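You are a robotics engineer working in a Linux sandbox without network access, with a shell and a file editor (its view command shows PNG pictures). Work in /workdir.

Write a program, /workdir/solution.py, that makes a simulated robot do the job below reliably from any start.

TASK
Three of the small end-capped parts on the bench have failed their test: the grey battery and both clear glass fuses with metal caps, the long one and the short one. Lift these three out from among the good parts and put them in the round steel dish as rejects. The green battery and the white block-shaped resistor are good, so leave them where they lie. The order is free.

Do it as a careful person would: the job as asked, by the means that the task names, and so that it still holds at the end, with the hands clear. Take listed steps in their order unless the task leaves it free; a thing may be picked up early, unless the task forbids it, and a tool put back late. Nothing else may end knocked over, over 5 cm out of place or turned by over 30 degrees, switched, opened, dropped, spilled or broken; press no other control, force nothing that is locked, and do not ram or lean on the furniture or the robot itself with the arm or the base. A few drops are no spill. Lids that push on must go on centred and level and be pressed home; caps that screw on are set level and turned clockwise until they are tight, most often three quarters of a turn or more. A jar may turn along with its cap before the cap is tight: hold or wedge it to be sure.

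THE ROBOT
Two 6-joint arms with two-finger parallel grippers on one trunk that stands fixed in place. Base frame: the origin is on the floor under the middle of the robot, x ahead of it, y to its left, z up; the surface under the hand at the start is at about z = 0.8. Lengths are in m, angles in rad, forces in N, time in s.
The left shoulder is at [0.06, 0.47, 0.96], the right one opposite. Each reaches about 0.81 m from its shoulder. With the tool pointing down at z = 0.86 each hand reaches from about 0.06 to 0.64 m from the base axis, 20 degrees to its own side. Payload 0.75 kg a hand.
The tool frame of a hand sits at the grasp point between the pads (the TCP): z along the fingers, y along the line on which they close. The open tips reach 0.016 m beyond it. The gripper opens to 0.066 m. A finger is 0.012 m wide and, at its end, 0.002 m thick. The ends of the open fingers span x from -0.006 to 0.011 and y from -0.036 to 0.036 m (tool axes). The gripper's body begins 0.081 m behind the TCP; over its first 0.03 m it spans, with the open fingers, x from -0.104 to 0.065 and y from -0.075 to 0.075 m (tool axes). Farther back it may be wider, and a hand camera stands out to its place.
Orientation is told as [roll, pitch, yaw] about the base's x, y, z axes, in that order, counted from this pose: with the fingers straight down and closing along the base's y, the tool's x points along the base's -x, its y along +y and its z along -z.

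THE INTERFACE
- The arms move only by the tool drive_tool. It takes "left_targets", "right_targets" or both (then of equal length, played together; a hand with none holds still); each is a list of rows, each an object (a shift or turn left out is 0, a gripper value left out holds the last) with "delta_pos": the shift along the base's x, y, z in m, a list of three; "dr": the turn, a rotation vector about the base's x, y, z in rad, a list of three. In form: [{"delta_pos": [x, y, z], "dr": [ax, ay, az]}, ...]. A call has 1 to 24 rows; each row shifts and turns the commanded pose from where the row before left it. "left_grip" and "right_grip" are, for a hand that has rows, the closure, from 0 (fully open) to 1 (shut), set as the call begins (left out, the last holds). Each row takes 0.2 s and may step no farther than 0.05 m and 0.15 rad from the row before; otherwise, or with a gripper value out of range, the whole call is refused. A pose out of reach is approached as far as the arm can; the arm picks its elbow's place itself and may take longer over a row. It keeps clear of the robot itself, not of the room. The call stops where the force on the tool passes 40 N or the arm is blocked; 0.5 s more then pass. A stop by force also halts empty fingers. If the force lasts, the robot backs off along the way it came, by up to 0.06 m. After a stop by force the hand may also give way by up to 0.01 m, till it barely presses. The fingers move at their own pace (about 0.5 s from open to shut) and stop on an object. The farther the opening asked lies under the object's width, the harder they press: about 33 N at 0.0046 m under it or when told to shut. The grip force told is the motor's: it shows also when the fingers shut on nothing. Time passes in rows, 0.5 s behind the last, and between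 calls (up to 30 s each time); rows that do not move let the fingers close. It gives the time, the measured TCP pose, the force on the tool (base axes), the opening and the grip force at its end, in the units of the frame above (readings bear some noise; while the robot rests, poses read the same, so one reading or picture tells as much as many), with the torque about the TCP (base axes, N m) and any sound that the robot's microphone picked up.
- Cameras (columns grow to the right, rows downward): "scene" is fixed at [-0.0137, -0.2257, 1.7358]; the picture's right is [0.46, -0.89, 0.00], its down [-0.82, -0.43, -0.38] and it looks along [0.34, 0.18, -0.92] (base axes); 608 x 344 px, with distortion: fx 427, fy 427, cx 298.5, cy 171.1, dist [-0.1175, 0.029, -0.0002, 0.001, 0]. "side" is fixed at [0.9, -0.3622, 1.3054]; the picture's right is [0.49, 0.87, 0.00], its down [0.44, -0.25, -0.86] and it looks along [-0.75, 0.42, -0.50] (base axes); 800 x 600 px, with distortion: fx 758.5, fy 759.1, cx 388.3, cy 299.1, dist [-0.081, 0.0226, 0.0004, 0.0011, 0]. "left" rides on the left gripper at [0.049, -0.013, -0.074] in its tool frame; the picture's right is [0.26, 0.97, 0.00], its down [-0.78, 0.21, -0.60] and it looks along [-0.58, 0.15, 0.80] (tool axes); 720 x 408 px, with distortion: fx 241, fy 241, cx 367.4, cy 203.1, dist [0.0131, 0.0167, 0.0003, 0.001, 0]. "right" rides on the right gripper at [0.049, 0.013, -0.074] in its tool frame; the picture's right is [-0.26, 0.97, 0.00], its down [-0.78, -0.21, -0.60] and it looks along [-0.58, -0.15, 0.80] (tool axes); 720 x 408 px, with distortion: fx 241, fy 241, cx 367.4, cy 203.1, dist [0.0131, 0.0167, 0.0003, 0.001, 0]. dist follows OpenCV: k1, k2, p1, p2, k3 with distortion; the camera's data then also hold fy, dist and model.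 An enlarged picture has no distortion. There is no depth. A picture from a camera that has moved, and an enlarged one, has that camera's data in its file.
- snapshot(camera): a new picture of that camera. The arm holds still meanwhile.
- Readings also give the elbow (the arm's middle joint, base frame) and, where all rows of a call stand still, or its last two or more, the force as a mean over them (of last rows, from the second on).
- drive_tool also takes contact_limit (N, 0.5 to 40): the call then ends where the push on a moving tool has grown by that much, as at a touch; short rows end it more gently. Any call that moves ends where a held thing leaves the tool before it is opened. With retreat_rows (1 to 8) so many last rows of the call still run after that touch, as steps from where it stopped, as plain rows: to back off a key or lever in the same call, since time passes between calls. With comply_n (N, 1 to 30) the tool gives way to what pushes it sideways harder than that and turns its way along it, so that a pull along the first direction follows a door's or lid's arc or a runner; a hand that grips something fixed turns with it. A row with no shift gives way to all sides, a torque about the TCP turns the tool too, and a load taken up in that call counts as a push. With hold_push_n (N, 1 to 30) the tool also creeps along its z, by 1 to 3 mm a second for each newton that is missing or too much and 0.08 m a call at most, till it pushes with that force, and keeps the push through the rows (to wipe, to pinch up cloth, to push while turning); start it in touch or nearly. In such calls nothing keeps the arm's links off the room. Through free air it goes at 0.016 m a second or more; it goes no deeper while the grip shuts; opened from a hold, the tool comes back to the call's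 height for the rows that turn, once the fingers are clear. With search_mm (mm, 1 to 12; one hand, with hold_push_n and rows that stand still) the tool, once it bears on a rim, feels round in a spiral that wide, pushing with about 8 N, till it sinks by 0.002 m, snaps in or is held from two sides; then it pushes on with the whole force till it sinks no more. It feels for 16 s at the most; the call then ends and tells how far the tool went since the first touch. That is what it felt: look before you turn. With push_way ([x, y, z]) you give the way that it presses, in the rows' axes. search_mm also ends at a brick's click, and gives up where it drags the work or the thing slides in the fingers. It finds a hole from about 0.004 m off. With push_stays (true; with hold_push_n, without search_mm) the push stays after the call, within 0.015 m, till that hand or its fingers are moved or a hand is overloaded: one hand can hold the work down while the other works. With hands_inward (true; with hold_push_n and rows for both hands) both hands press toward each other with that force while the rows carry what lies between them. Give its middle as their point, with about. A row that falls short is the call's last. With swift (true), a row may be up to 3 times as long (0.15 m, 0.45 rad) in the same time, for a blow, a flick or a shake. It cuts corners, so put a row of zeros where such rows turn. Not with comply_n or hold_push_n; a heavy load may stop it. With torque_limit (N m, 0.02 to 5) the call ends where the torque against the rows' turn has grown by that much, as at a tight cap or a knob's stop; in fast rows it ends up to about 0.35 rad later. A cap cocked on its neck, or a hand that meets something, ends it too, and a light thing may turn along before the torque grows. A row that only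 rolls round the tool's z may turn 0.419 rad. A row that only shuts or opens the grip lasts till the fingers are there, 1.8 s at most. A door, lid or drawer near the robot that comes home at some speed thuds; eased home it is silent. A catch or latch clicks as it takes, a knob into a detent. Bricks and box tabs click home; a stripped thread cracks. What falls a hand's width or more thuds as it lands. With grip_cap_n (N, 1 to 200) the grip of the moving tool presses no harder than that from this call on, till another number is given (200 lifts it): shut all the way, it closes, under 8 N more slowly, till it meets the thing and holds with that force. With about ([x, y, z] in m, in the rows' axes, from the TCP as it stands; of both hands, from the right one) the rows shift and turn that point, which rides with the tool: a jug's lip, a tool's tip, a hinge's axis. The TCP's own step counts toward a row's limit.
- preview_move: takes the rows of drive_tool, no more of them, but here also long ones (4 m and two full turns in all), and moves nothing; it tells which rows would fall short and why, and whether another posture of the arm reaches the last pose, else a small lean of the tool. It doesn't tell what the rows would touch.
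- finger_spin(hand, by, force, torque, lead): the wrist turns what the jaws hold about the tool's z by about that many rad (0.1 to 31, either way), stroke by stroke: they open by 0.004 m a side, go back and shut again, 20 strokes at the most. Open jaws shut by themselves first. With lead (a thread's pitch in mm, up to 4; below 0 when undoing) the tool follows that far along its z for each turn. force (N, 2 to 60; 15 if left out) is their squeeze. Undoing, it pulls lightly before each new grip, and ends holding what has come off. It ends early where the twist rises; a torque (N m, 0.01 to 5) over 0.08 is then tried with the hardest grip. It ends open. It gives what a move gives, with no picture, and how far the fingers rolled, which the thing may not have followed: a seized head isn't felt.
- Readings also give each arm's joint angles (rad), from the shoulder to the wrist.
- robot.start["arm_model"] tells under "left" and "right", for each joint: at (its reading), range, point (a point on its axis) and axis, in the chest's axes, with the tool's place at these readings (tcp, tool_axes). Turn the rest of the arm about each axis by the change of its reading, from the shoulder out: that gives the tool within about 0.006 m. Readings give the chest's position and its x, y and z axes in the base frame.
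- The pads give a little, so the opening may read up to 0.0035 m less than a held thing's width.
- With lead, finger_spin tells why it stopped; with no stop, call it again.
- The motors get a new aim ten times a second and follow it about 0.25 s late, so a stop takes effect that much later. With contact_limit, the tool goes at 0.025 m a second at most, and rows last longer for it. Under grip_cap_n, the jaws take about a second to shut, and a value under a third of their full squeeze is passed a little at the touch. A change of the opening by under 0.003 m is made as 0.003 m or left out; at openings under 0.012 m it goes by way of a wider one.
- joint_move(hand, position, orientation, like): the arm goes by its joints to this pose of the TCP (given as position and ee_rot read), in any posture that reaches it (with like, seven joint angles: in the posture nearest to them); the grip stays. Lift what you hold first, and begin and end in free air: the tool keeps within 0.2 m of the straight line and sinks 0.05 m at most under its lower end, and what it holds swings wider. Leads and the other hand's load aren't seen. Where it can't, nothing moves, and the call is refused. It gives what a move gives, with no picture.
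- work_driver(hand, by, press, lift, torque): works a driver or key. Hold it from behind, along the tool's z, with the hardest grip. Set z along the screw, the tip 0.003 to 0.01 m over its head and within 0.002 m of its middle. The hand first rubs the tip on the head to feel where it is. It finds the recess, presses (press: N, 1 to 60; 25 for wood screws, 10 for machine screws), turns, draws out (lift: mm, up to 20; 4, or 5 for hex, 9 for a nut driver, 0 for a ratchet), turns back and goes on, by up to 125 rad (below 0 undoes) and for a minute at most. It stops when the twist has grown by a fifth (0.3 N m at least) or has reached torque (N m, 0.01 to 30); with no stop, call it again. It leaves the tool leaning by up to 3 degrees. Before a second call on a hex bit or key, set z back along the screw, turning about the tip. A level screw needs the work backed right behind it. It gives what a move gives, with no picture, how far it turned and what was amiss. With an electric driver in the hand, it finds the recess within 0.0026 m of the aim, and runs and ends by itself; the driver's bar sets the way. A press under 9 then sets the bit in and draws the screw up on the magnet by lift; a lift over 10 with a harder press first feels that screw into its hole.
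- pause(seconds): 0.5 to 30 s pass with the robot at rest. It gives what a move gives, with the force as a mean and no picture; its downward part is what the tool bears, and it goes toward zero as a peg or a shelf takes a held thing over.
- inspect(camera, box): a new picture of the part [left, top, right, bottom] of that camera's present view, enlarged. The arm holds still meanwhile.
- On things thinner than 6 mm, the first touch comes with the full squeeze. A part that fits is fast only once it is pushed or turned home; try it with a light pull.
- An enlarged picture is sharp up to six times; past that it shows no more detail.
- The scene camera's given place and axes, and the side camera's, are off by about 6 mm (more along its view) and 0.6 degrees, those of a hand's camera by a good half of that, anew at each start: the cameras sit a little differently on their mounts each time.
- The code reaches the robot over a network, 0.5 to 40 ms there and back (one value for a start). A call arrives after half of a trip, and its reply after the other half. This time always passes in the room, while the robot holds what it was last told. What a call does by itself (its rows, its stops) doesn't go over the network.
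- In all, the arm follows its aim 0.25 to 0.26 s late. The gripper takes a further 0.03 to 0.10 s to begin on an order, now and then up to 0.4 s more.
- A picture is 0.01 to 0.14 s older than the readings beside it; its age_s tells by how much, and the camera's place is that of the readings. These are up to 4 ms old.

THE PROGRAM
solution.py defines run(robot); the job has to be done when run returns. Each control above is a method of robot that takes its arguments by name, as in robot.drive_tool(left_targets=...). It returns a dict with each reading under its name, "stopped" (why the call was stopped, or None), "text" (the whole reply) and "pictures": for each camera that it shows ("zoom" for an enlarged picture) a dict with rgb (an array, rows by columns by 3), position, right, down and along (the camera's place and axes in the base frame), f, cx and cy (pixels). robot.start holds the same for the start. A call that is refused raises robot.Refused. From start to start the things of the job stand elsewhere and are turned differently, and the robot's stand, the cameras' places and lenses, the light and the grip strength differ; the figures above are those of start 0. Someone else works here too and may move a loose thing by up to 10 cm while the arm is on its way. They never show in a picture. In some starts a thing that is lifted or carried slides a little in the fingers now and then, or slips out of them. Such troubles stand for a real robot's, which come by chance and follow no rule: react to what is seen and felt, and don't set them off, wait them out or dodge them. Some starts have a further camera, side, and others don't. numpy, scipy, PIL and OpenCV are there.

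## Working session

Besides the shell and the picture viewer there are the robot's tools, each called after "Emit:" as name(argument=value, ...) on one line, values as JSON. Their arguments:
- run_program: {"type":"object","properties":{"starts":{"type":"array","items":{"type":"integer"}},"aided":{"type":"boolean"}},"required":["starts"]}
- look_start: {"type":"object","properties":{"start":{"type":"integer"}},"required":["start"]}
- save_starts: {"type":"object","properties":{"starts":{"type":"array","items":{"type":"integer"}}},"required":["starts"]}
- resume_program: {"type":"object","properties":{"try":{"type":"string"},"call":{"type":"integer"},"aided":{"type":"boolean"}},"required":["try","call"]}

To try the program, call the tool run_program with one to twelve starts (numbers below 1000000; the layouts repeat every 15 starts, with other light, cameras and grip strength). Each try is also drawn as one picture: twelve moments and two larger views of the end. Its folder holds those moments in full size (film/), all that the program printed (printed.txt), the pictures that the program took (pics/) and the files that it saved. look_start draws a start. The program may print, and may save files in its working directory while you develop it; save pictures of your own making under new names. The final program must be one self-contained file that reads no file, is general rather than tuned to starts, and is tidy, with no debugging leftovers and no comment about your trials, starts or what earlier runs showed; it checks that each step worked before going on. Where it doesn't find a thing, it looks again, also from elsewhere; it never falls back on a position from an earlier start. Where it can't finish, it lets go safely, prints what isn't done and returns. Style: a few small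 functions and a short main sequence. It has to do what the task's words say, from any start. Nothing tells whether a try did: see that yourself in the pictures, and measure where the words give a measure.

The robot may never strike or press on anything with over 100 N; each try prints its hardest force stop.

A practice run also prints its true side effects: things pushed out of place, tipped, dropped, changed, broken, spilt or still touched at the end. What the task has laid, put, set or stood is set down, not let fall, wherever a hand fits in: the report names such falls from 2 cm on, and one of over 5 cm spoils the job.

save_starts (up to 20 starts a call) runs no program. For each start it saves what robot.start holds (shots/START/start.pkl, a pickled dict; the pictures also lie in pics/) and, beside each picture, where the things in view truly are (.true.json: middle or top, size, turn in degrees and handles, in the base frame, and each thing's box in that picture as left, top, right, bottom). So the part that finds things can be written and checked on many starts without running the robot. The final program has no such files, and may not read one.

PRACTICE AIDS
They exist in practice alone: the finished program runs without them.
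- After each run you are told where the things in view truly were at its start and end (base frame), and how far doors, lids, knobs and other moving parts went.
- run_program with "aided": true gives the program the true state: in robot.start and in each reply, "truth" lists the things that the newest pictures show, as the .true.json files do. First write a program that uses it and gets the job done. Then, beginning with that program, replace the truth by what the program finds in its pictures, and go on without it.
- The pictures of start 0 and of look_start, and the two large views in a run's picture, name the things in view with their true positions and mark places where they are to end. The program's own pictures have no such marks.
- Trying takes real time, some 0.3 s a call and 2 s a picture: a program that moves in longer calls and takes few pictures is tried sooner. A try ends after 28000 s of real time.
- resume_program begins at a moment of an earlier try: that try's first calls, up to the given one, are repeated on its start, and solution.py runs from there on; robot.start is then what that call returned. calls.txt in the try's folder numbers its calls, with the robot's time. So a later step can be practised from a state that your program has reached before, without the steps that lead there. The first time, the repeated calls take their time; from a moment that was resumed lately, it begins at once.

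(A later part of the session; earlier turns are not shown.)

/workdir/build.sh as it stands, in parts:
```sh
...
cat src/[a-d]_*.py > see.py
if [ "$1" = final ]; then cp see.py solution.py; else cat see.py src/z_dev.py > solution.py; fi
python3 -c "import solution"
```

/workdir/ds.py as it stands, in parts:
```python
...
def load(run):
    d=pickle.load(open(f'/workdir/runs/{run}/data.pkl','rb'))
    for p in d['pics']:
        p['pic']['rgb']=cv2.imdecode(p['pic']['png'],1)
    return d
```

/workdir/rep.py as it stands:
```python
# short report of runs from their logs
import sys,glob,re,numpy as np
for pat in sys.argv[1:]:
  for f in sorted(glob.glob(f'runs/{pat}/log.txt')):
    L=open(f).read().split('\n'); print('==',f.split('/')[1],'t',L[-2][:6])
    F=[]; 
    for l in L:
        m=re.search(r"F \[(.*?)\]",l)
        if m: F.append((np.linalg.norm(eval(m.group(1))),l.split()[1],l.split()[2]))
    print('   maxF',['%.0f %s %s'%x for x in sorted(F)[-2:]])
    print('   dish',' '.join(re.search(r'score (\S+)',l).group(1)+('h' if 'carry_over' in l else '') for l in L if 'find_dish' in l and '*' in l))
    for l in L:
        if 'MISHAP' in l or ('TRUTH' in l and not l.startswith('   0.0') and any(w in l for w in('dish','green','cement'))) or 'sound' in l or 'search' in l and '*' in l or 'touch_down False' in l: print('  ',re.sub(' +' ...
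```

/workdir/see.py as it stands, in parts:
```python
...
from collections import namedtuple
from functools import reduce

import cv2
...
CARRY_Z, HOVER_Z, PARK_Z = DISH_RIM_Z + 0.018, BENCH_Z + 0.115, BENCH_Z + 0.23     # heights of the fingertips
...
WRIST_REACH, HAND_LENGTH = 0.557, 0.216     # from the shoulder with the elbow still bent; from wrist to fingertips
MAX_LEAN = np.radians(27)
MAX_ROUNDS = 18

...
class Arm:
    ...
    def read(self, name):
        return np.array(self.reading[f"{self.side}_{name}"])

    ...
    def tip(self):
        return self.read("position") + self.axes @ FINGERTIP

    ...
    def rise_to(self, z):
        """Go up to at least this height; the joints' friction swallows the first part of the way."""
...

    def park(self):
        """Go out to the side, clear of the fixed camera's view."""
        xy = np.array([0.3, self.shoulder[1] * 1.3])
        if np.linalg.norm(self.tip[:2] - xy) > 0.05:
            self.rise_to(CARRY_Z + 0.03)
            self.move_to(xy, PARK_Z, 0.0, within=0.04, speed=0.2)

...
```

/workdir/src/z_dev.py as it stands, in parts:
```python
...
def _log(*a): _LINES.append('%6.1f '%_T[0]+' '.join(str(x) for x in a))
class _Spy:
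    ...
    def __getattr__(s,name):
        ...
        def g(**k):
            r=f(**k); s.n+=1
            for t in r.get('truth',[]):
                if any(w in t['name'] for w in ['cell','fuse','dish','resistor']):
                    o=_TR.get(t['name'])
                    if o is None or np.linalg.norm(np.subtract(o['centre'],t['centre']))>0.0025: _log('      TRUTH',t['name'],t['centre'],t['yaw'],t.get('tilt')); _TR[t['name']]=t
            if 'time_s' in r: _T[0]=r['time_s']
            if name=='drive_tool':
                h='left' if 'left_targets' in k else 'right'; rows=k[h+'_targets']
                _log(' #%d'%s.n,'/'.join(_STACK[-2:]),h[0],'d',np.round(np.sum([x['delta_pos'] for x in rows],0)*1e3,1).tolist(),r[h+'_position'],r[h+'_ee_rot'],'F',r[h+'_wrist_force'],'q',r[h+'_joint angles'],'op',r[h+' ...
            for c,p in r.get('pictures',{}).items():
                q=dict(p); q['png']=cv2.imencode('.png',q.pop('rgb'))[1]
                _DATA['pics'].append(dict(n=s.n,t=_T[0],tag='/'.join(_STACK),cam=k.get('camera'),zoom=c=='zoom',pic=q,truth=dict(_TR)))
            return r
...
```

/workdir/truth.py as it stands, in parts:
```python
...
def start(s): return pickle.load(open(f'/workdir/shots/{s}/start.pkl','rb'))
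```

Emit:
save_starts(starts=[500,501,502,503,504,505,506,507,508,509,510,511,512,513,514,515,516,517,518,519])

```text
shots/500: start.pkl, pics/000_scene.true.json, pics/000_right.true.json, pics/000_left.true.json, pics/000_side.true.json
shots/501: start.pkl, pics/000_scene.true.json, pics/000_right.true.json, pics/000_left.true.json, pics/000_side.true.json
shots/502: start.pkl, pics/000_scene.true.json, pics/000_right.true.json, pics/000_left.true.json, pics/000_side.true.json
shots/503: start.pkl, pics/000_scene.true.json, pics/000_right.true.json, pics/000_left.true.json, pics/000_side.true.json
shots/504: start.pkl, pics/000_scene.true.json, pics/000_right.true.json, pics/000_left.true.json, pics/000_side.true.json
shots/505: start.pkl, pics/000_scene.true.json, pics/000_right.true.json, pics/000_left.true.json, pics/000_side.true.json
shots/506: start.pkl, pics/000_scene.true.json, pics/000_right.true.json, pics/000_left.true.json, pics/000_side.true.json
shots/507: start.pkl, pics/000_scene.true.json, pics/000_right.true.json, pics/000_left.true.json, pics/000_side.true.json
shots/508: start.pkl, pics/000_scene.true.json, pics/000_right.true.json, pics/000_left.true.json, pics/000_side.true.json
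shots/509: start.pkl, pics/000_scene.true.json, pics/000_right.true.json, pics/000_left.true.json, pics/000_side.true.json
shots/510: start.pkl, pics/000_scene.true.json, pics/000_right.true.json, pics/000_left.true.json, pics/000_side.true.json
shots/511: start.pkl, pics/000_scene.true.json, pics/000_right.true.json, pics/000_left.true.json, pics/000_side.true.json
shots/512: start.pkl, pics/000_scene.true.json, pics/000_right.true.json, pics/000_left.true.json, pics/000_side.true.json
shots/513: start.pkl, pics/000_scene.true.json, pics/000_right.true.json, pics/000_left.true.json, pics/000_side.true.json
shots/514: start.pkl, pics/000_scene.true.json, pics/000_right.true.json, pics/000_left.true.json, pics/000_side.true.json
shots/515: start.pkl, pics/000_scene.true.json, pics/000_right.true.json, pics/000_left.true.json, pics/000_side.true.json
shots/516: start.pkl, pics/000_scene.true.json, pics/000_right.true.json, pics/000_left.true.json, pics/000_side.true.json
shots/517: start.pkl, pics/000_scene.true.json, pics/000_right.true.json, pics/000_left.true.json, pics/000_side.true.json
shots/518: start.pkl, pics/000_scene.true.json, pics/000_right.true.json, pics/000_left.true.json, pics/000_side.true.json
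shots/519: start.pkl, pics/000_scene.true.json, pics/000_right.true.json, pics/000_left.true.json, pics/000_side.true.json
```

Emit:
save_starts(starts=[527,528,533,539,542,543,548,554,557,558,563,569,572,573,578,584,587,588,593,599])

```text
shots/527: start.pkl, pics/000_scene.true.json, pics/000_right.true.json, pics/000_left.true.json, pics/000_side.true.json
shots/528: start.pkl, pics/000_scene.true.json, pics/000_right.true.json, pics/000_left.true.json, pics/000_side.true.json
shots/533: start.pkl, pics/000_scene.true.json, pics/000_right.true.json, pics/000_left.true.json, pics/000_side.true.json
shots/539: start.pkl, pics/000_scene.true.json, pics/000_right.true.json, pics/000_left.true.json, pics/000_side.true.json
shots/542: start.pkl, pics/000_scene.true.json, pics/000_right.true.json, pics/000_left.true.json, pics/000_side.true.json
shots/543: start.pkl, pics/000_scene.true.json, pics/000_right.true.json, pics/000_left.true.json, pics/000_side.true.json
shots/548: start.pkl, pics/000_scene.true.json, pics/000_right.true.json, pics/000_left.true.json, pics/000_side.true.json
shots/554: start.pkl, pics/000_scene.true.json, pics/000_right.true.json, pics/000_left.true.json, pics/000_side.true.json
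shots/557: start.pkl, pics/000_scene.true.json, pics/000_right.true.json, pics/000_left.true.json, pics/000_side.true.json
shots/558: start.pkl, pics/000_scene.true.json, pics/000_right.true.json, pics/000_left.true.json, pics/000_side.true.json
shots/563: start.pkl, pics/000_scene.true.json, pics/000_right.true.json, pics/000_left.true.json, pics/000_side.true.json
shots/569: start.pkl, pics/000_scene.true.json, pics/000_right.true.json, pics/000_left.true.json, pics/000_side.true.json
shots/572: start.pkl, pics/000_scene.true.json, pics/000_right.true.json, pics/000_left.true.json, pics/000_side.true.json
shots/573: start.pkl, pics/000_scene.true.json, pics/000_right.true.json, pics/000_left.true.json, pics/000_side.true.json
shots/578: start.pkl, pics/000_scene.true.json, pics/000_right.true.json, pics/000_left.true.json, pics/000_side.true.json
shots/584: start.pkl, pics/000_scene.true.json, pics/000_right.true.json, pics/000_left.true.json, pics/000_side.true.json
shots/587: start.pkl, pics/000_scene.true.json, pics/000_right.true.json, pics/000_left.true.json, pics/000_side.true.json
shots/588: start.pkl, pics/000_scene.true.json, pics/000_right.true.json, pics/000_left.true.json, pics/000_side.true.json
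shots/593: start.pkl, pics/000_scene.true.json, pics/000_right.true.json, pics/000_left.true.json, pics/000_side.true.json
shots/599: start.pkl, pics/000_scene.true.json, pics/000_right.true.json, pics/000_left.true.json, pics/000_side.true.json
```

```bash
cd /workdir; python3 - <<'E'
import pickle,glob,numpy as np,json
rows=[]
for f in glob.glob('shots/*/start.pkl'):
    n=int(f.split('/')[1]); s=pickle.load(open(f,'rb'))
    j=json.load(open(f'shots/{n}/pics/000_scene.true.json')); j=j if isinstance(j,list) else j['things']
    dish=[t['centre'][:2] for t in j if 'dish' in t['name']]
    rows.append((n%15,n,s['left_position'],s['left_joint angles'][3],s['right_position'],s['right_joint angles'][3],dish))
for r in sorted(rows): print(*r, '<<<' if min(r[3],r[5])<0.5 else '')
E
```

```text
0 0 [0.3454, 0.0802, 1.0269] 1.028 [0.3391, -0.2453, 1.1009] 1.421 [[0.317, -0.208]] 
0 15 [0.2858, 0.053, 1.068] 0.911 [0.3569, -0.2179, 1.0282] 1.538 [[0.317, -0.208]] 
0 510 [0.2812, 0.0738, 1.0912] 0.951 [0.3535, -0.2236, 1.0548] 1.478 [[0.317, -0.208]] 
1 1 [0.3442, 0.4335, 1.0588] 1.827 [0.3962, -0.47, 1.037] 1.728 [[0.431, 0.056]] 
1 16 [0.3223, 0.3949, 1.0562] 1.88 [0.2895, -0.0004, 1.0263] 0.667 [[0.431, 0.056]] 
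1 511 [0.3648, 0.4078, 1.0947] 1.623 [0.2895, 0.0164, 1.0259] 0.412 [[0.431, 0.056]] <<<
2 2 [0.2869, 0.3472, 1.0985] 1.775 [0.2894, 0.0181, 1.0253] 0.353 [[0.353, -0.029]] <<<
2 17 [0.3144, 0.3954, 1.0506] 1.922 [0.2901, 0.0091, 1.0256] 0.538 [[0.353, -0.029]] 
2 512 [0.3321, 0.4995, 1.127] 1.621 [0.2896, 0.0003, 1.0259] 0.658 [[0.353, -0.029]] 
2 527 [0.3341, 0.4277, 1.1551] 1.491 [0.3958, -0.4691, 1.0366] 1.73 [[0.353, -0.029]] 
2 542 [0.2981, 0.4073, 1.0941] 1.826 [0.3958, -0.4691, 1.0368] 1.73 [[0.353, -0.029]] 
2 557 [0.3654, 0.4738, 1.099] 1.627 [0.3959, -0.4694, 1.0368] 1.73 [[0.353, -0.029]] 
2 572 [0.2779, 0.361, 1.0773] 1.894 [0.3958, -0.4692, 1.0366] 1.73 [[0.353, -0.029]] 
2 587 [0.3499, 0.4378, 1.1416] 1.501 [0.2896, -0.0006, 1.0261] 0.668 [[0.353, -0.029]] 
3 3 [0.3961, 0.4692, 1.056] 1.667 [0.2411, -0.3765, 1.0611] 2.049 [[0.35, -0.339]] 
3 18 [0.3958, 0.4694, 1.0362] 1.73 [0.2639, -0.3818, 1.1468] 1.682 [[0.35, -0.339]] 
3 123 [0.2892, -0.0216, 1.0161] 0.197 [0.3377, -0.3642, 1.0696] 1.761 [[0.35, -0.339]] <<<
3 513 [0.2898, -0.0169, 1.0255] 0.386 [0.2874, -0.4321, 1.1528] 1.635 [[0.35, -0.339]] <<<
3 528 [0.2897, -0.0158, 1.0255] 0.424 [0.3435, -0.4071, 1.0834] 1.733 [[0.35, -0.339]] <<<
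3 543 [0.3959, 0.4694, 1.0363] 1.73 [0.312, -0.3247, 1.1202] 1.592 [[0.35, -0.339]] 
3 558 [0.2899, -0.0057, 1.0255] 0.592 [0.3425, -0.4199, 1.059] 1.827 [[0.35, -0.339]] 
3 573 [0.2899, -0.0125, 1.0255] 0.487 [0.2962, -0.436, 1.1031] 1.812 [[0.35, -0.339]] <<<
3 588 [0.3965, 0.469, 1.0601] 1.653 [0.346, -0.4096, 1.0648] 1.791 [[0.35, -0.339]] 
4 4 [0.3256, 0.3296, 1.069] 1.749 [0.2863, -0.0482, 1.0765] 0.824 [[0.342, -0.093]] 
4 19 [0.3637, 0.2977, 1.069] 1.576 [0.3533, -0.0269, 1.0256] 0.541 [[0.342, -0.093]] 
4 514 [0.2754, 0.2225, 1.1521] 1.323 [0.29, -0.0033, 1.0256] 0.7 [[0.342, -0.093]] 
5 5 [0.3378, 0.1076, 1.0276] 1.197 [0.3375, -0.2475, 1.083] 1.499 [[0.407, -0.217]] 
5 500 [0.3352, 0.1159, 1.0278] 1.248 [0.3638, -0.2057, 1.0285] 1.477 [[0.407, -0.217]] 
5 515 [0.2815, 0.0717, 1.0941] 0.918 [0.3072, -0.1762, 1.1241] 1.208 [[0.407, -0.217]] 
6 6 [0.345, 0.2833, 1.1009] 1.492 [0.3425, -0.0894, 1.0264] 1.091 [[0.394, -0.11]] 
6 501 [0.3438, 0.2818, 1.1091] 1.459 [0.2851, -0.0538, 1.0939] 0.771 [[0.394, -0.11]] 
6 516 [0.3362, 0.2495, 1.0746] 1.536 [0.2858, -0.0504, 1.0914] 0.756 [[0.394, -0.11]] 
7 7 [0.2898, 0.0006, 1.0253] 0.67 [0.339, -0.3313, 1.0599] 1.742 [[0.323, -0.299]] 
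7 502 [0.3524, 0.0351, 1.0258] 0.651 [0.3054, -0.2868, 1.1376] 1.471 [[0.323, -0.299]] 
7 517 [0.2896, -0.014, 1.0254] 0.454 [0.3122, -0.2787, 1.1546] 1.356 [[0.323, -0.299]] <<<
8 8 [0.2894, -0.0171, 1.026] 0.379 [0.3393, -0.4522, 1.0588] 1.85 [[0.328, -0.35]] <<<
8 503 [0.396, 0.4695, 1.0563] 1.669 [0.3968, -0.4318, 1.0606] 1.642 [[0.328, -0.35]] 
8 518 [0.3963, 0.4697, 1.098] 1.518 [0.336, -0.4895, 1.1025] 1.707 [[0.328, -0.35]] 
8 533 [0.2895, -0.0174, 1.0262] 0.372 [0.291, -0.3563, 1.0574] 1.922 [[0.328, -0.35]] <<<
8 548 [0.2896, -0.0174, 1.026] 0.375 [0.3044, -0.354, 1.1519] 1.525 [[0.328, -0.35]] <<<
8 563 [0.3959, 0.4699, 1.0697] 1.623 [0.3327, -0.4547, 1.0741] 1.819 [[0.328, -0.35]] 
8 578 [0.2898, -0.0005, 1.0264] 0.654 [0.2658, -0.3682, 1.129] 1.737 [[0.328, -0.35]] 
8 593 [0.3961, 0.4695, 1.0796] 1.588 [0.306, -0.4244, 1.0843] 1.85 [[0.328, -0.35]] 
9 9 [0.3495, 0.0579, 1.0259] 0.867 [0.3936, -0.3961, 1.0601] 1.632 [[0.423, -0.308]] 
9 504 [0.3931, 0.6147, 1.0138] 1.67 [0.319, -0.3337, 1.1526] 1.45 [[0.423, -0.308]] 
9 519 [0.3929, 0.6148, 1.0138] 1.672 [0.3899, -0.31, 1.0655] 1.517 [[0.423, -0.308]] 
10 10 [0.2899, 0.0084, 1.0512] 0.586 [0.419, -0.3903, 1.0697] 1.496 [[0.275, -0.255]] 
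10 505 [0.2897, 0.0094, 1.0263] 0.761 [0.3348, -0.2509, 1.0855] 1.508 [[0.275, -0.255]] 
11 11 [0.3224, 0.2678, 1.0945] 1.552 [0.2893, -0.0234, 1.0478] 0.773 [[0.395, -0.077]] 
11 506 [0.4318, 0.3719, 1.0771] 1.396 [0.3414, -0.0929, 1.0266] 1.114 [[0.395, -0.077]] 
12 12 [0.346, 0.2915, 1.1282] 1.393 [0.3451, -0.0765, 1.0265] 1.007 [[0.333, -0.088]] 
12 507 [0.2947, 0.1971, 1.1251] 1.312 [0.2861, -0.0464, 1.08] 0.791 [[0.333, -0.088]] 
13 13 [0.3447, 0.2371, 1.0908] 1.417 [0.3527, -0.0271, 1.0259] 0.552 [[0.399, -0.086]] 
13 508 [0.4401, 0.4062, 1.0554] 1.468 [0.3461, -0.0719, 1.0266] 0.974 [[0.399, -0.086]] 
14 14 [0.3415, 0.405, 1.0838] 1.735 [0.2901, -0.0018, 1.0563] 0.398 [[0.337, -0.053]] <<<
14 509 [0.2943, 0.401, 1.0975] 1.82 [0.2896, -0.0087, 1.0261] 0.754 [[0.337, -0.053]] 
14 539 [0.3944, 0.4046, 1.0985] 1.501 [0.3957, -0.4699, 1.0365] 1.728 [[0.337, -0.053]] 
14 554 [0.3503, 0.4299, 1.0808] 1.735 [0.3958, -0.4699, 1.0366] 1.728 [[0.337, -0.053]] 
14 569 [0.3737, 0.4085, 1.0699] 1.681 [0.396, -0.4699, 1.0365] 1.728 [[0.337, -0.053]] 
14 584 [0.3522, 0.4561, 1.1315] 1.541 [0.3538, -0.017, 1.0251] 0.323 [[0.337, -0.053]] <<<
14 599 [0.3921, 0.4456, 1.0749] 1.618 [0.2895, -0.0083, 1.0261] 0.747 [[0.337, -0.053]] 
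```

```bash
cd /workdir; python3 - <<'E'
p='src/c_move.py'; s=open(p).read()
s=s.replace('''    def park(self):
        """Go out to the side, clear of the fixed camera's view."""
        xy = np.array([0.3, self.shoulder[1] * 1.3])
        if np.linalg.norm(self.tip[:2] - xy) > 0.05:
            self.rise_to(CARRY_Z + 0.03)
''','''    def bend_elbow(self):
        """Draw the hand in by the joints: from full stretch, a straight move can fold the elbow the wrong way."""
        self.rise_to(HOVER_Z)
        xy = self.tip[:2] + 0.15 * (self.shoulder - self.tip[:2])
        like = self.read("joint angles") + (0, -0.5, 0, 1.0, 0, -0.4, 0)
        with suppress(self.robot.Refused):
            self.reading = self.robot.joint_move(hand=self.side, position=[*xy.tolist(), PARK_Z], like=like.tolist(),
                                                 orientation=[0, 0, float(self.read("ee_rot")[2])])

    def park(self):
        """Go out to the side, clear of the fixed camera's view."""
        xy = np.array([0.3, self.shoulder[1] * 1.3])
        if self.read("joint angles")[3] < STRETCHED_ELBOW:
            self.bend_elbow()
        if np.linalg.norm(self.tip[:2] - xy) > 0.05:
            self.rise_to(CARRY_Z + 0.03)
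''')
open(p,'w').write(s)
p='src/a_head.py'; s=open(p).read()
s=s.replace("from functools import reduce\n","from contextlib import suppress\nfrom functools import reduce\n")
s=s.replace("MAX_LEAN = np.radians(27)\n","MAX_LEAN, STRETCHED_ELBOW = np.radians(27), 0.55\n")
open(p,'w').write(s)
p='src/z_dev.py'; s=open(p).read()
s=s.replace("            for c,p in r.get('pictures',{}).items():","""            if name=='joint_move':
                h=k['hand']; _log(' #%d JOINT'%s.n,k,'->',r[h+'_position'],r[h+'_ee_rot'],r[h+'_joint angles'],r[h+'_wrist_force'],r['stopped'],repr(r['text'][:200]))
            for c,p in r.get('pictures',{}).items():""")
open(p,'w').write(s)
E
./build.sh; awk 'length>120{print FILENAME": "FNR": "length}' see.py
```

```text
(no output)
```

Emit:
run_program(starts=[123,584,533,511], aided=true)

```text
start 123: the program ran to its end; ended at 191 s after 234 calls; force stops 0; side effects: none; picture: runs/015_start123/film.png
truly, at the start (base frame, m): grey penlight cell middle [0.262, -0.041, 0.807], turned 72.0 degrees; steel parts dish middle [0.35, -0.339, 0.821], turned -102.0 degrees; long glass fuse middle [0.387, -0.233, 0.803], turned -3.0 degrees; short glass fuse middle [0.372, -0.185, 0.803], turned 137.0 degrees; green penlight cell middle [0.494, -0.18, 0.807], turned 73.0 degrees; cement power resistor middle [0.37, 0.029, 0.804], turned -131.0 degrees; calculator clear key middle [0.541, -0.09, 0.816], slid to -0.0 (shut 0.0, open 0.002); calculator zero key middle [0.541, -0.113, 0.816], slid to -0.0 (shut 0.0, open 0.002); calculator equals key middle [0.541, -0.136, 0.816], slid to -0.0 (shut 0.0, open 0.002); calculator one key middle [0.564, -0.09, 0.816], slid to -0.0 (shut 0.0, open 0.002); red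 meter lead plug middle [0.606, -0.363, 0.84], turned -90.0 degrees; calculator plus key middle [0.541, -0.159, 0.816], slid to -0.0 (shut 0.0, open 0.002); calculator two key middle [0.564, -0.113, 0.816], slid to -0.0 (shut 0.0, open 0.002); black meter lead plug middle [0.606, -0.337, 0.84], turned -90.0 degrees; calculator three key middle [0.564, -0.136, 0.816], slid to -0.0 (shut 0.0, open 0.002); calculator four key middle [0.586, -0.09, 0.816], slid to -0.0 (shut 0.0, open 0.002)
truly, at the end (base frame, m): grey penlight cell middle [0.353, -0.364, 0.821], turned 13.0 degrees; steel parts dish middle [0.347, -0.336, 0.821], turned -101.0 degrees; long glass fuse middle [0.312, -0.328, 0.817], turned 33.0 degrees; short glass fuse middle [0.372, -0.334, 0.817], turned -153.0 degrees; green penlight cell middle [0.494, -0.18, 0.807], turned 73.0 degrees; cement power resistor middle [0.37, 0.029, 0.804], turned -131.0 degrees; red meter lead middle [0.62, -0.542, 0.806]; black meter lead middle [0.626, -0.544, 0.806]; pliers middle [0.63, 0.762, 0.808], turned -10.0 degrees; red meter probe middle [0.646, -0.54, 0.806], turned -90.0 degrees; red meter lead plug middle [0.606, -0.363, 0.84], turned -90.0 degrees
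truly, parts that move: calculator clear key slides from 0 (shut) to 2 (open) mm: -0 at the start, -0 to -0 on the way, -0 at the end; calculator zero key slides from 0 (shut) to 2 (open) mm: -0 at the start, -0 to -0 on the way, -0 at the end; calculator equals key slides from 0 (shut) to 2 (open) mm: -0 at the start, -0 to -0 on the way, -0 at the end; calculator one key slides from 0 (shut) to 2 (open) mm: -0 at the start, -0 to -0 on the way, -0 at the end; calculator plus key slides from 0 (shut) to 2 (open) mm: -0 at the start, -0 to -0 on the way, -0 at the end; calculator two key slides from 0 (shut) to 2 (open) mm: -0 at the start, -0 to -0 on the way, -0 at the end; calculator three key slides from 0 (shut) to 2 (open) mm: -0 at the start, -0 to -0 on the way, -0 at the end; calculator four key slides from 0 (shut) to 2 (open) mm: -0 at the start, -0 to -0 on the way, -0 at the end
Looking again: the fingers missed the grey battery.
The grey battery and both fuses lie in the dish.

start 584: the program ran to its end; ended at 195 s after 238 calls; force stops 0; side effects: none; picture: runs/015_start584/film.png
truly, at the start (base frame, m): grey penlight cell middle [0.3, 0.398, 0.807], turned 27.0 degrees; steel parts dish middle [0.337, -0.053, 0.821], turned -170.0 degrees; long glass fuse middle [0.36, 0.168, 0.803], turned -16.0 degrees; short glass fuse middle [0.436, 0.18, 0.803], turned -86.0 degrees; green penlight cell middle [0.354, 0.25, 0.807], turned 167.0 degrees; cement power resistor middle [0.237, 0.311, 0.804], turned -79.0 degrees; calculator clear key middle [0.491, -0.091, 0.816], slid to -0.0 (shut 0.0, open 0.002); calculator zero key middle [0.491, -0.114, 0.816], slid to -0.0 (shut 0.0, open 0.002); calculator one key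 middle [0.514, -0.091, 0.816], slid to -0.0 (shut 0.0, open 0.002); calculator equals key middle [0.491, -0.137, 0.816], slid to -0.0 (shut 0.0, open 0.002); calculator two key middle [0.514, -0.114, 0.816], slid to -0.0 (shut 0.0, open 0.002); calculator plus key middle [0.491, -0.16, 0.816], slid to -0.0 (shut 0.0, open 0.002); calculator four key middle [0.536, -0.091, 0.816], slid to -0.0 (shut 0.0, open 0.002); calculator three key middle [0.514, -0.137, 0.816], slid to -0.0 (shut 0.0, open 0.002); pen click button middle [0.491, 0.101, 0.804], slid to -0.0 (shut 0.0, open 0.006); calculator five key middle [0.536, -0.114, 0.816], slid to -0.0 (shut 0.0, open 0.002)
truly, at the end (base frame, m): grey penlight cell middle [0.336, -0.04, 0.821], turned -59.0 degrees; steel parts dish middle [0.339, -0.052, 0.821], turned -170.0 degrees; long glass fuse middle [0.317, -0.06, 0.817], turned -62.0 degrees; short glass fuse middle [0.369, -0.029, 0.817], turned -57.0 degrees; green penlight cell middle [0.354, 0.25, 0.807], turned 167.0 degrees; cement power resistor middle [0.237, 0.311, 0.804], turned -79.0 degrees; red meter lead middle [0.569, -0.542, 0.806]; black meter lead middle [0.576, -0.544, 0.806]; red meter probe middle [0.596, -0.54, 0.806], turned -90.0 degrees; pliers middle [0.58, 0.762, 0.808], turned -10.0 degrees; red meter lead plug middle [0.556, -0.363, 0.84], turned -90.0 degrees; black meter probe middle [0.596, -0.485, 0.806], turned -90.0 degrees; red supply lead middle [0.561, 0.388, 0.814]; black meter lead plug middle [0.556, -0.337, 0.84], turned -90.0 degrees
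truly, parts that move: calculator clear key slides from 0 (shut) to 2 (open) mm: -0 at the start, -0 to -0 on the way, -0 at the end; calculator zero key slides from 0 (shut) to 2 (open) mm: -0 at the start, -0 to -0 on the way, -0 at the end; calculator one key slides from 0 (shut) to 2 (open) mm: -0 at the start, -0 to -0 on the way, -0 at the end; calculator equals key slides from 0 (shut) to 2 (open) mm: -0 at the start, -0 to -0 on the way, -0 at the end; calculator two key slides from 0 (shut) to 2 (open) mm: -0 at the start, -0 to -0 on the way, -0 at the end; calculator plus key slides from 0 (shut) to 2 (open) mm: -0 at the start, -0 to -0 on the way, -0 at the end; calculator four key slides from 0 (shut) to 2 (open) mm: -0 at the start, -0 to -0 on the way, -0 at the end; calculator three key slides from 0 (shut) to 2 (open) mm: -0 at the start, -0 to -0 on the way, -0 at the end
Looking again: the long fuse is not where it was seen.
The grey battery and both fuses lie in the dish.

start 533: the program ran to its end; ended at 194 s after 239 calls; force stops 0; side effects: none; picture: runs/015_start533/film.png
truly, at the start (base frame, m): grey penlight cell middle [0.343, -0.03, 0.807], turned -96.0 degrees; steel parts dish middle [0.328, -0.35, 0.821], turned -19.0 degrees; long glass fuse middle [0.329, -0.231, 0.803], turned 2.0 degrees; short glass fuse middle [0.382, -0.205, 0.803], turned 115.0 degrees; green penlight cell middle [0.491, -0.041, 0.807], turned 59.0 degrees; cement power resistor middle [0.267, -0.046, 0.804], turned -113.0 degrees; pen click button middle [0.541, 0.051, 0.804], slid to -0.0 (shut 0.0, open 0.006); calculator clear key middle [0.541, -0.141, 0.816], slid to -0.0 (shut 0.0, open 0.002); calculator zero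 key middle [0.541, -0.164, 0.816], slid to -0.0 (shut 0.0, open 0.002); calculator one key middle [0.564, -0.141, 0.816], slid to -0.0 (shut 0.0, open 0.002); calculator equals key middle [0.541, -0.187, 0.816], slid to -0.0 (shut 0.0, open 0.002); calculator two key middle [0.564, -0.164, 0.816], slid to -0.0 (shut 0.0, open 0.002); calculator plus key middle [0.541, -0.21, 0.816], slid to -0.0 (shut 0.0, open 0.002); calculator three key middle [0.564, -0.187, 0.816], slid to -0.0 (shut 0.0, open 0.002); calculator four key middle [0.586, -0.141, 0.816], slid to -0.0 (shut 0.0, open 0.002); black meter lead plug middle [0.606, -0.387, 0.84], turned -90.0 degrees
truly, at the end (base frame, m): grey penlight cell middle [0.32, -0.346, 0.821], turned -156.0 degrees; steel parts dish middle [0.328, -0.349, 0.821], turned -19.0 degrees; long glass fuse middle [0.337, -0.371, 0.817], turned 19.0 degrees; short glass fuse middle [0.313, -0.322, 0.817], turned 30.0 degrees; green penlight cell middle [0.491, -0.041, 0.807], turned 59.0 degrees; cement power resistor middle [0.267, -0.046, 0.804], turned -113.0 degrees; red meter lead middle [0.62, -0.592, 0.806]; black meter lead middle [0.626, -0.594, 0.806]; red meter lead plug middle [0.606, -0.413, 0.84], turned -90.0 degrees; pliers middle [0.63, 0.712, 0.808], turned -10.0 degrees; black meter lead plug middle [0.606, -0.387, 0.84], turned -90.0 degrees; red meter probe middle [0.646, -0.59, 0.806], turned -90.0 degrees; black meter probe middle [0.646, -0.535, 0.806], turned -90.0 degrees
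truly, parts that move: pen click button slides from 0 (shut) to 6 (open) mm: -0 at the start, -0 to -0 on the way, -0 at the end; calculator clear key slides from 0 (shut) to 2 (open) mm: -0 at the start, -0 to -0 on the way, -0 at the end; calculator zero key slides from 0 (shut) to 2 (open) mm: -0 at the start, -0 to -0 on the way, -0 at the end; calculator one key slides from 0 (shut) to 2 (open) mm: -0 at the start, -0 to -0 on the way, -0 at the end; calculator equals key slides from 0 (shut) to 2 (open) mm: -0 at the start, -0 to -0 on the way, -0 at the end; calculator two key slides from 0 (shut) to 2 (open) mm: -0 at the start, -0 to -0 on the way, -0 at the end; calculator plus key slides from 0 (shut) to 2 (open) mm: -0 at the start, -0 to -0 on the way, -0 at the end; calculator three key slides from 0 (shut) to 2 (open) mm: -0 at the start, -0 to -0 on the way, -0 at the end
Looking again: right arm: stopped in row 5 (right hand): the held thing left the tool; the commanded pose is now the measured one.
Looking again: right arm: stopped in row 1 (right hand): the held thing left the tool; the commanded pose is now the measured one.
The grey battery and both fuses lie in the dish.

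start 511: the program ran to its end; ended at 185 s after 206 calls; force stops 0; side effects: none; picture: runs/015_start511/film.png
truly, at the start (base frame, m): grey penlight cell middle [0.4, 0.386, 0.807], turned -177.0 degrees; steel parts dish middle [0.431, 0.056, 0.821], turned -47.0 degrees; long glass fuse middle [0.355, 0.283, 0.803], turned -118.0 degrees; short glass fuse middle [0.419, 0.274, 0.803], turned 83.0 degrees; green penlight cell middle [0.452, 0.236, 0.807], turned 87.0 degrees; cement power resistor middle [0.504, 0.416, 0.804], turned 40.0 degrees; calculator clear key middle [0.591, -0.09, 0.816], slid to -0.0 (shut 0.0, open 0.002); pen click button middle [0.591, 0.101, 0.804], slid to -0.0 (shut 0.0, open 0.006); calculator zero key middle [0.591, -0.113, 0.816], slid to -0.0 (shut 0.0, open 0.002); calculator equals key middle [0.591, -0.136, 0.816], slid to -0.0 (shut 0.0, open 0.002); calculator one key middle [0.614, -0.09, 0.816], slid to -0.0 (shut 0.0, open 0.002); calculator two key middle [0.614, -0.113, 0.816], slid to -0.0 (shut 0.0, open 0.002); calculator plus key middle [0.591, -0.159, 0.816], slid to -0.0 (shut 0.0, open 0.002); red supply lead middle [0.661, 0.388, 0.814]; calculator three key middle [0.614, -0.136, 0.816], slid to -0.0 (shut 0.0, open 0.002); calculator four key middle [0.636, -0.09, 0.816], slid to -0.0 (shut 0.0, open 0.002)
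truly, at the end (base frame, m): grey penlight cell middle [0.452, 0.071, 0.821], turned 132.0 degrees; steel parts dish middle [0.429, 0.054, 0.821], turned -47.0 degrees; long glass fuse middle [0.41, 0.035, 0.817], turned 127.0 degrees; short glass fuse middle [0.413, 0.077, 0.817], turned 130.0 degrees; green penlight cell middle [0.452, 0.236, 0.807], turned 87.0 degrees; cement power resistor middle [0.504, 0.416, 0.804], turned 40.0 degrees
truly, parts that move: calculator clear key slides from 0 (shut) to 2 (open) mm: -0 at the start, -0 to -0 on the way, -0 at the end; pen click button slides from 0 (shut) to 6 (open) mm: -0 at the start, -0 to -0 on the way, -0 at the end; calculator zero key slides from 0 (shut) to 2 (open) mm: -0 at the start, -0 to -0 on the way, -0 at the end; calculator equals key slides from 0 (shut) to 2 (open) mm: -0 at the start, -0 to -0 on the way, -0 at the end; calculator one key slides from 0 (shut) to 2 (open) mm: -0 at the start, -0 to -0 on the way, -0 at the end; calculator two key slides from 0 (shut) to 2 (open) mm: -0 at the start, -0 to -0 on the way, -0 at the end; calculator plus key slides from 0 (shut) to 2 (open) mm: -0 at the start, -0 to -0 on the way, -0 at the end; calculator three key slides from 0 (shut) to 2 (open) mm: -0 at the start, -0 to -0 on the way, -0 at the end
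Looking again: the long fuse is not where it was seen.
The grey battery and both fuses lie in the dish.
```

```bash
cd /workdir; grep -h -A1 JOINT runs/015*/log.txt | cut -c1-520; python3 rep.py '015*'; echo; awk '/MISHAP/{print NR}' runs/015_start123/log.txt; n=$(awk '/MISHAP/{print NR; exit}' runs/015_start123/log.txt); sed -n "$((n-24)),$((n+6))p" runs/015_start123/log.txt | sed 's/q \[[^]]*\]//' | cut -c1-200
```

```text
   1.9  #1 JOINT {'hand': 'left', 'position': [0.25123003688752754, 0.052575125729669395, 1.03], 'like': [1.134, 0.43899999999999995, 0.0, 1.197, 0.0, 1.6400000000000001, 1.133], 'orientation': [0, 0, 0.0]} -> [0.2532, 0.051, 1.011] [0.044, 0.019, 0.0] [1.14, 0.396, 0.0, 1.185, 0.0, 1.607, 1.136] [8.4, -20.6, 5.5] None 'time_s: 1.9\nleft_position: [0.2532, 0.051, 1.011]\nleft_ee_rot: [0.044, 0.019, 0.0]\nleft_wrist_force: [8.4, -20.6, 5.5]\nleft_ft_torque: [0.41, 0.12, 0.0]\nleft_opening: 0.066\nleft_gripper_force:
   5.4  #2 clear_hands/park l d [50.8, 560.0, 35.0] [0.2995, 0.609, 1.0581] [-0.049, -0.007, -0.004] F [-8.2, -5.3, -7.8] q [-0.559, -0.258, 0.0, 1.855, 0.044, 1.566, -0.564] op 0.066 0.1  
--
   3.5  #2 JOINT {'hand': 'right', 'position': [0.25158022431355104, -0.05673018597031322, 1.03], 'like': [1.129, 0.31200000000000006, 0.0, 1.412, 0.002, 1.532, 1.127], 'orientation': [0, 0, 0.002]} -> [0.2547, -0.0536, 1.0121] [-0.037, 0.019, 0.002] [1.133, 0.386, 0.0, 1.199, 0.002, 1.6, 1.129] [10.7, 19.7, 4.8] None 'time_s: 3.5\nleft_position: [0.3041, 0.6096, 1.0499]\nleft_ee_rot: [-0.005, -0.01, -0.002]\nleft_wrist_force: [1.6, 0.0, 6.2]\nleft_ft_torque: [-0.12, 0.37, 0.0]\nleft_opening: 0.0659\nleft_gripper_f
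   7.0  #3 clear_hands/park r d [49.3, -557.4, 33.9] [0.2987, -0.6105, 1.0608] [0.04, -0.01, 0.0] F [-8.8, 6.2, -8.2] q [-0.56, -0.262, 0.0, 1.848, 0.04, 1.569, -0.562] op 0.0659 0.1  
--
   1.7  #1 JOINT {'hand': 'left', 'position': [0.2515800855477978, 0.05588888879114172, 1.03], 'like': [1.129, 0.33299999999999996, 0.0, 1.3719999999999999, 0.002, 1.5550000000000002, 1.129], 'orientation': [0, 0, -0.001]} -> [0.2537, 0.0543, 1.0101] [0.042, 0.019, -0.002] [1.134, 0.386, 0.0, 1.204, 0.002, 1.597, 1.131] [10.6, -21.5, 5.8] None 'time_s: 1.7\nleft_position: [0.2537, 0.0543, 1.0101]\nleft_ee_rot: [0.042, 0.019, -0.002]\nleft_wrist_force: [10.6, -21.5, 5.8]\nleft_ft_torque: [0.31, 0.08, -0.04]\nleft_op
   5.0  #2 clear_hands/park l d [50.3, 556.6, 35.9] [0.2972, 0.6105, 1.0625] [-0.044, -0.007, -0.004] F [-9.2, -6.1, -7.8] q [-0.564, -0.265, 0.0, 1.845, 0.04, 1.578, -0.569] op 0.0661 0.1  
--
   3.3  #2 JOINT {'hand': 'right', 'position': [0.30622313917810773, -0.08514743789215123, 1.03], 'like': [0.995, 0.359, 0.0, 1.323, 0.002, 1.577, 0.993], 'orientation': [0, 0, 0.002]} -> [0.3082, -0.0841, 1.0117] [-0.033, 0.021, 0.004] [0.998, 0.382, 0.0, 1.204, 0.0, 1.595, 0.995] [12.2, 18.6, 5.3] None 'time_s: 3.3\nleft_position: [0.3028, 0.6088, 1.0488]\nleft_ee_rot: [-0.009, -0.002, 0.004]\nleft_wrist_force: [5.6, 1.3, 6.1]\nleft_ft_torque: [-0.06, 0.31, 0.02]\nleft_opening: 0.0661\nleft_gripper_force: '
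   6.6  #3 clear_hands/park r d [-4.2, -526.9, 34.3] [0.3, -0.6097, 1.0595] [0.038, -0.009, -0.005] F [-8.2, 5.0, -8.0] q [-0.555, -0.26, 0.0, 1.852, 0.037, 1.564, -0.552] op 0.0661 0.2  
== 015_start123 t  191.3
   maxF ['20 #41 pick_up/touch_down', '25 #160 set_down/touch_down']
   dish 1.00 1.00 0.58h 1.00 0.54h 1.00 0.54h 1.00
    43.8 ! MISHAP the fingers missed the grey battery
    185.1 TRUTH steel parts dish [0.347, -0.336, 0.821] -101.0 0
== 015_start511 t  184.4
   maxF ['24 #127 set_down/carry_to', '25 #129 set_down/touch_down']
   dish 0.97 0.54h 0.97 0.97 0.50h 0.97 0.53h 0.97
    77.5 ! MISHAP the long fuse is not where it was seen
    124.7 TRUTH steel parts dish [0.429, 0.054, 0.821] -47.0 0
== 015_start533 t  193.5
   maxF ['22 #75 pick_up/line_up', '22 #29 pick_up/line_up']
   dish 0.68 0.68 0.48h 0.69 0.44h 0.69 0.44h 0.69
    42.6 ! MISHAP right arm: stopped in row 5 (right hand): the held thing left the tool; the commanded pose is now the measured one
    44.0 ! MISHAP right arm: stopped in row 1 (right hand): the held thing left the tool; the commanded pose is now the measured one
== 015_start584 t  194.9
   maxF ['28 #206 carry_over_dish/carry_to', '28 #211 set_down/touch_down']
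   dish 0.75 0.60h 0.75 0.75 0.55h 0.75 0.55h 0.75
    81.1 ! MISHAP the long fuse is not where it was seen

53
  26.9  #29 pick_up/line_up r d [3.2, 0.8, 2.4] [0.2581, -0.0344, 0.8912] [0.004, 0.007, 1.253] F [-6.4, -14.3, -0.6]  op 0.0321 0.0  
  26.9 * sight_from_hand/find_part grey battery xy [0.2564, -0.038] yaw 72 score 0.90
  26.9 * line_up/sight_from_hand grey battery xy [0.2564, -0.038] yaw 72 score 0.90 tip [0.2568, -0.0383, 0.8752]
  28.3  #31 pick_up/line_up r d [-0.5, 0.2, -31.2] [0.2598, -0.0315, 0.8648] [0.0, -0.012, 1.25] F [-0.1, 2.8, 5.1]  op 0.0321 0.0  
  29.0  #32 pick_up/line_up r d [-2.2, -2.7, -4.8] [0.2585, -0.0341, 0.8593] [0.0, -0.005, 1.25] F [-0.6, 0.7, 4.2]  op 0.0321 0.1  
  29.0 * sight_from_hand/find_part grey battery xy [0.2578, -0.0382] yaw 72 score 0.94
  29.0 * line_up/sight_from_hand grey battery xy [0.2578, -0.0382] yaw 72 score 0.94 tip [0.2573, -0.0378, 0.8433]
  29.9  #34 pick_up/line_up r d [0.5, -0.3, -19.3] [0.2585, -0.0339, 0.8407] [0.002, 0.005, 1.258] F [0.3, 2.5, 4.8]  op 0.0321 0.1  
  29.9 * sight_from_hand/find_part grey battery xy [0.2592, -0.0376] yaw 72 score 0.92
  29.9 * line_up/sight_from_hand grey battery xy [0.2592, -0.0376] yaw 72 score 0.92 tip [0.2572, -0.0378, 0.8247]
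  30.9  #36 pick_up/touch_down r d [0.9, 0.0, -5.0] [0.259, -0.0347, 0.8349] [-0.004, 0.002, 1.26] F [1.1, 3.6, 6.3]  op 0.0321 0.0  
  31.8  #37 pick_up/touch_down r d [0.8, 0.4, -5.0] [0.2591, -0.0343, 0.831] [-0.004, 0.002, 1.26] F [1.0, 3.0, 5.7]  op 0.0321 0.1  
  32.7  #38 pick_up/touch_down r d [0.7, 0.2, -5.0] [0.2618, -0.0343, 0.8253] [-0.002, -0.007, 1.255] F [0.2, 3.8, 5.3]  op 0.0321 0.0  
  33.4  #39 pick_up/touch_down r d [-0.7, 0.3, -3.0] [0.2606, -0.035, 0.8213] [0.005, 0.0, 1.255] F [-1.7, -1.8, 4.6]  op 0.0321 0.0  
  34.1  #40 pick_up/touch_down r d [-0.1, 0.6, -3.0] [0.2601, -0.0354, 0.8189] [0.002, 0.005, 1.255] F [-5.4, -10.2, 8.7]  op 0.0321 0.0  
  34.8  #41 pick_up/touch_down r d [0.1, 0.8, -3.0] [0.2601, -0.0354, 0.8188] [0.002, 0.005, 1.253] F [-6.8, -14.6, 11.0]  op 0.0319 0.1  
  35.5  #42 touch_down/ease_off r d [0.0, 0.0, 4.9] [0.2601, -0.0354, 0.8189] [0.002, 0.007, 1.252] F [-7.2, -16.1, 4.6]  op 0.0321 0.0  
  36.2  #43 touch_down/ease_off r d [0.0, 0.0, 3.0] [0.26, -0.0357, 0.8189] [0.002, 0.009, 1.252] F [-4.1, -9.0, 1.0]  op 0.0321 0.1  
  36.2 * pick_up/touch_down True tip [0.2587, -0.0396, 0.8029]
  36.2 * sight_from_hand/find_part grey battery xy [0.2602, -0.0374] yaw 78 score 0.69
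  36.2 * pick_up/sight_from_hand grey battery xy [0.2602, -0.0374] yaw 78 score 0.69 tip [0.2587, -0.0396, 0.8029]
  42.2  #45 pick_up/open_to r d [0.0, 0.0, 0.0] [0.2576, -0.0353, 0.8191] [0.0, 0.012, 1.264] F [-7.3, -10.9, 2.0]  op 0.0253 17.9  
  42.9  #46 move_part/pick_up r d [0.0, 0.0, 0.0] [0.2575, -0.0352, 0.8192] [0.0, 0.014, 1.264] F [-6.4, -9.9, 1.5]  op 0.0249 17.8  
  43.8  #47 pick_up/open_to r d [0.0, 0.0, 0.0] [0.2577, -0.0353, 0.8193] [-0.002, 0.014, 1.26] F [-3.1, -5.7, 2.3]  op 0.0319 0.1  
  43.8 ! MISHAP the fingers missed the grey battery
  45.9  #48 park/rise_to r d [0.0, 0.0, 88.6] [0.2582, -0.037, 0.8889] [0.0, 0.049, 1.257] F [0.1, -0.3, -9.2]  op 0.0319 0.0  
  46.8  #49 park/rise_to r d [-0.5, 1.7, 19.0] [0.2587, -0.034, 0.908] [0.002, 0.016, 1.264] F [-0.2, 0.1, -8.2]  op 0.0319 0.1  
  50.3  #50 clear_hands/park r d [45.3, -577.0, 138.0] [0.3057, -0.6057, 1.069] [-0.005, -0.049, 0.0] F [-7.9, 6.0, -8.5]  op 0.0319 0.1  
  50.3 * survey/find_dish xy [0.3368, -0.3408] yaw 0 score 1.00
  50.3 * something_new_in_dish False
  50.3 * next_reject/find_part grey battery xy [0.244, -0.044] yaw 78 score 0.81
```

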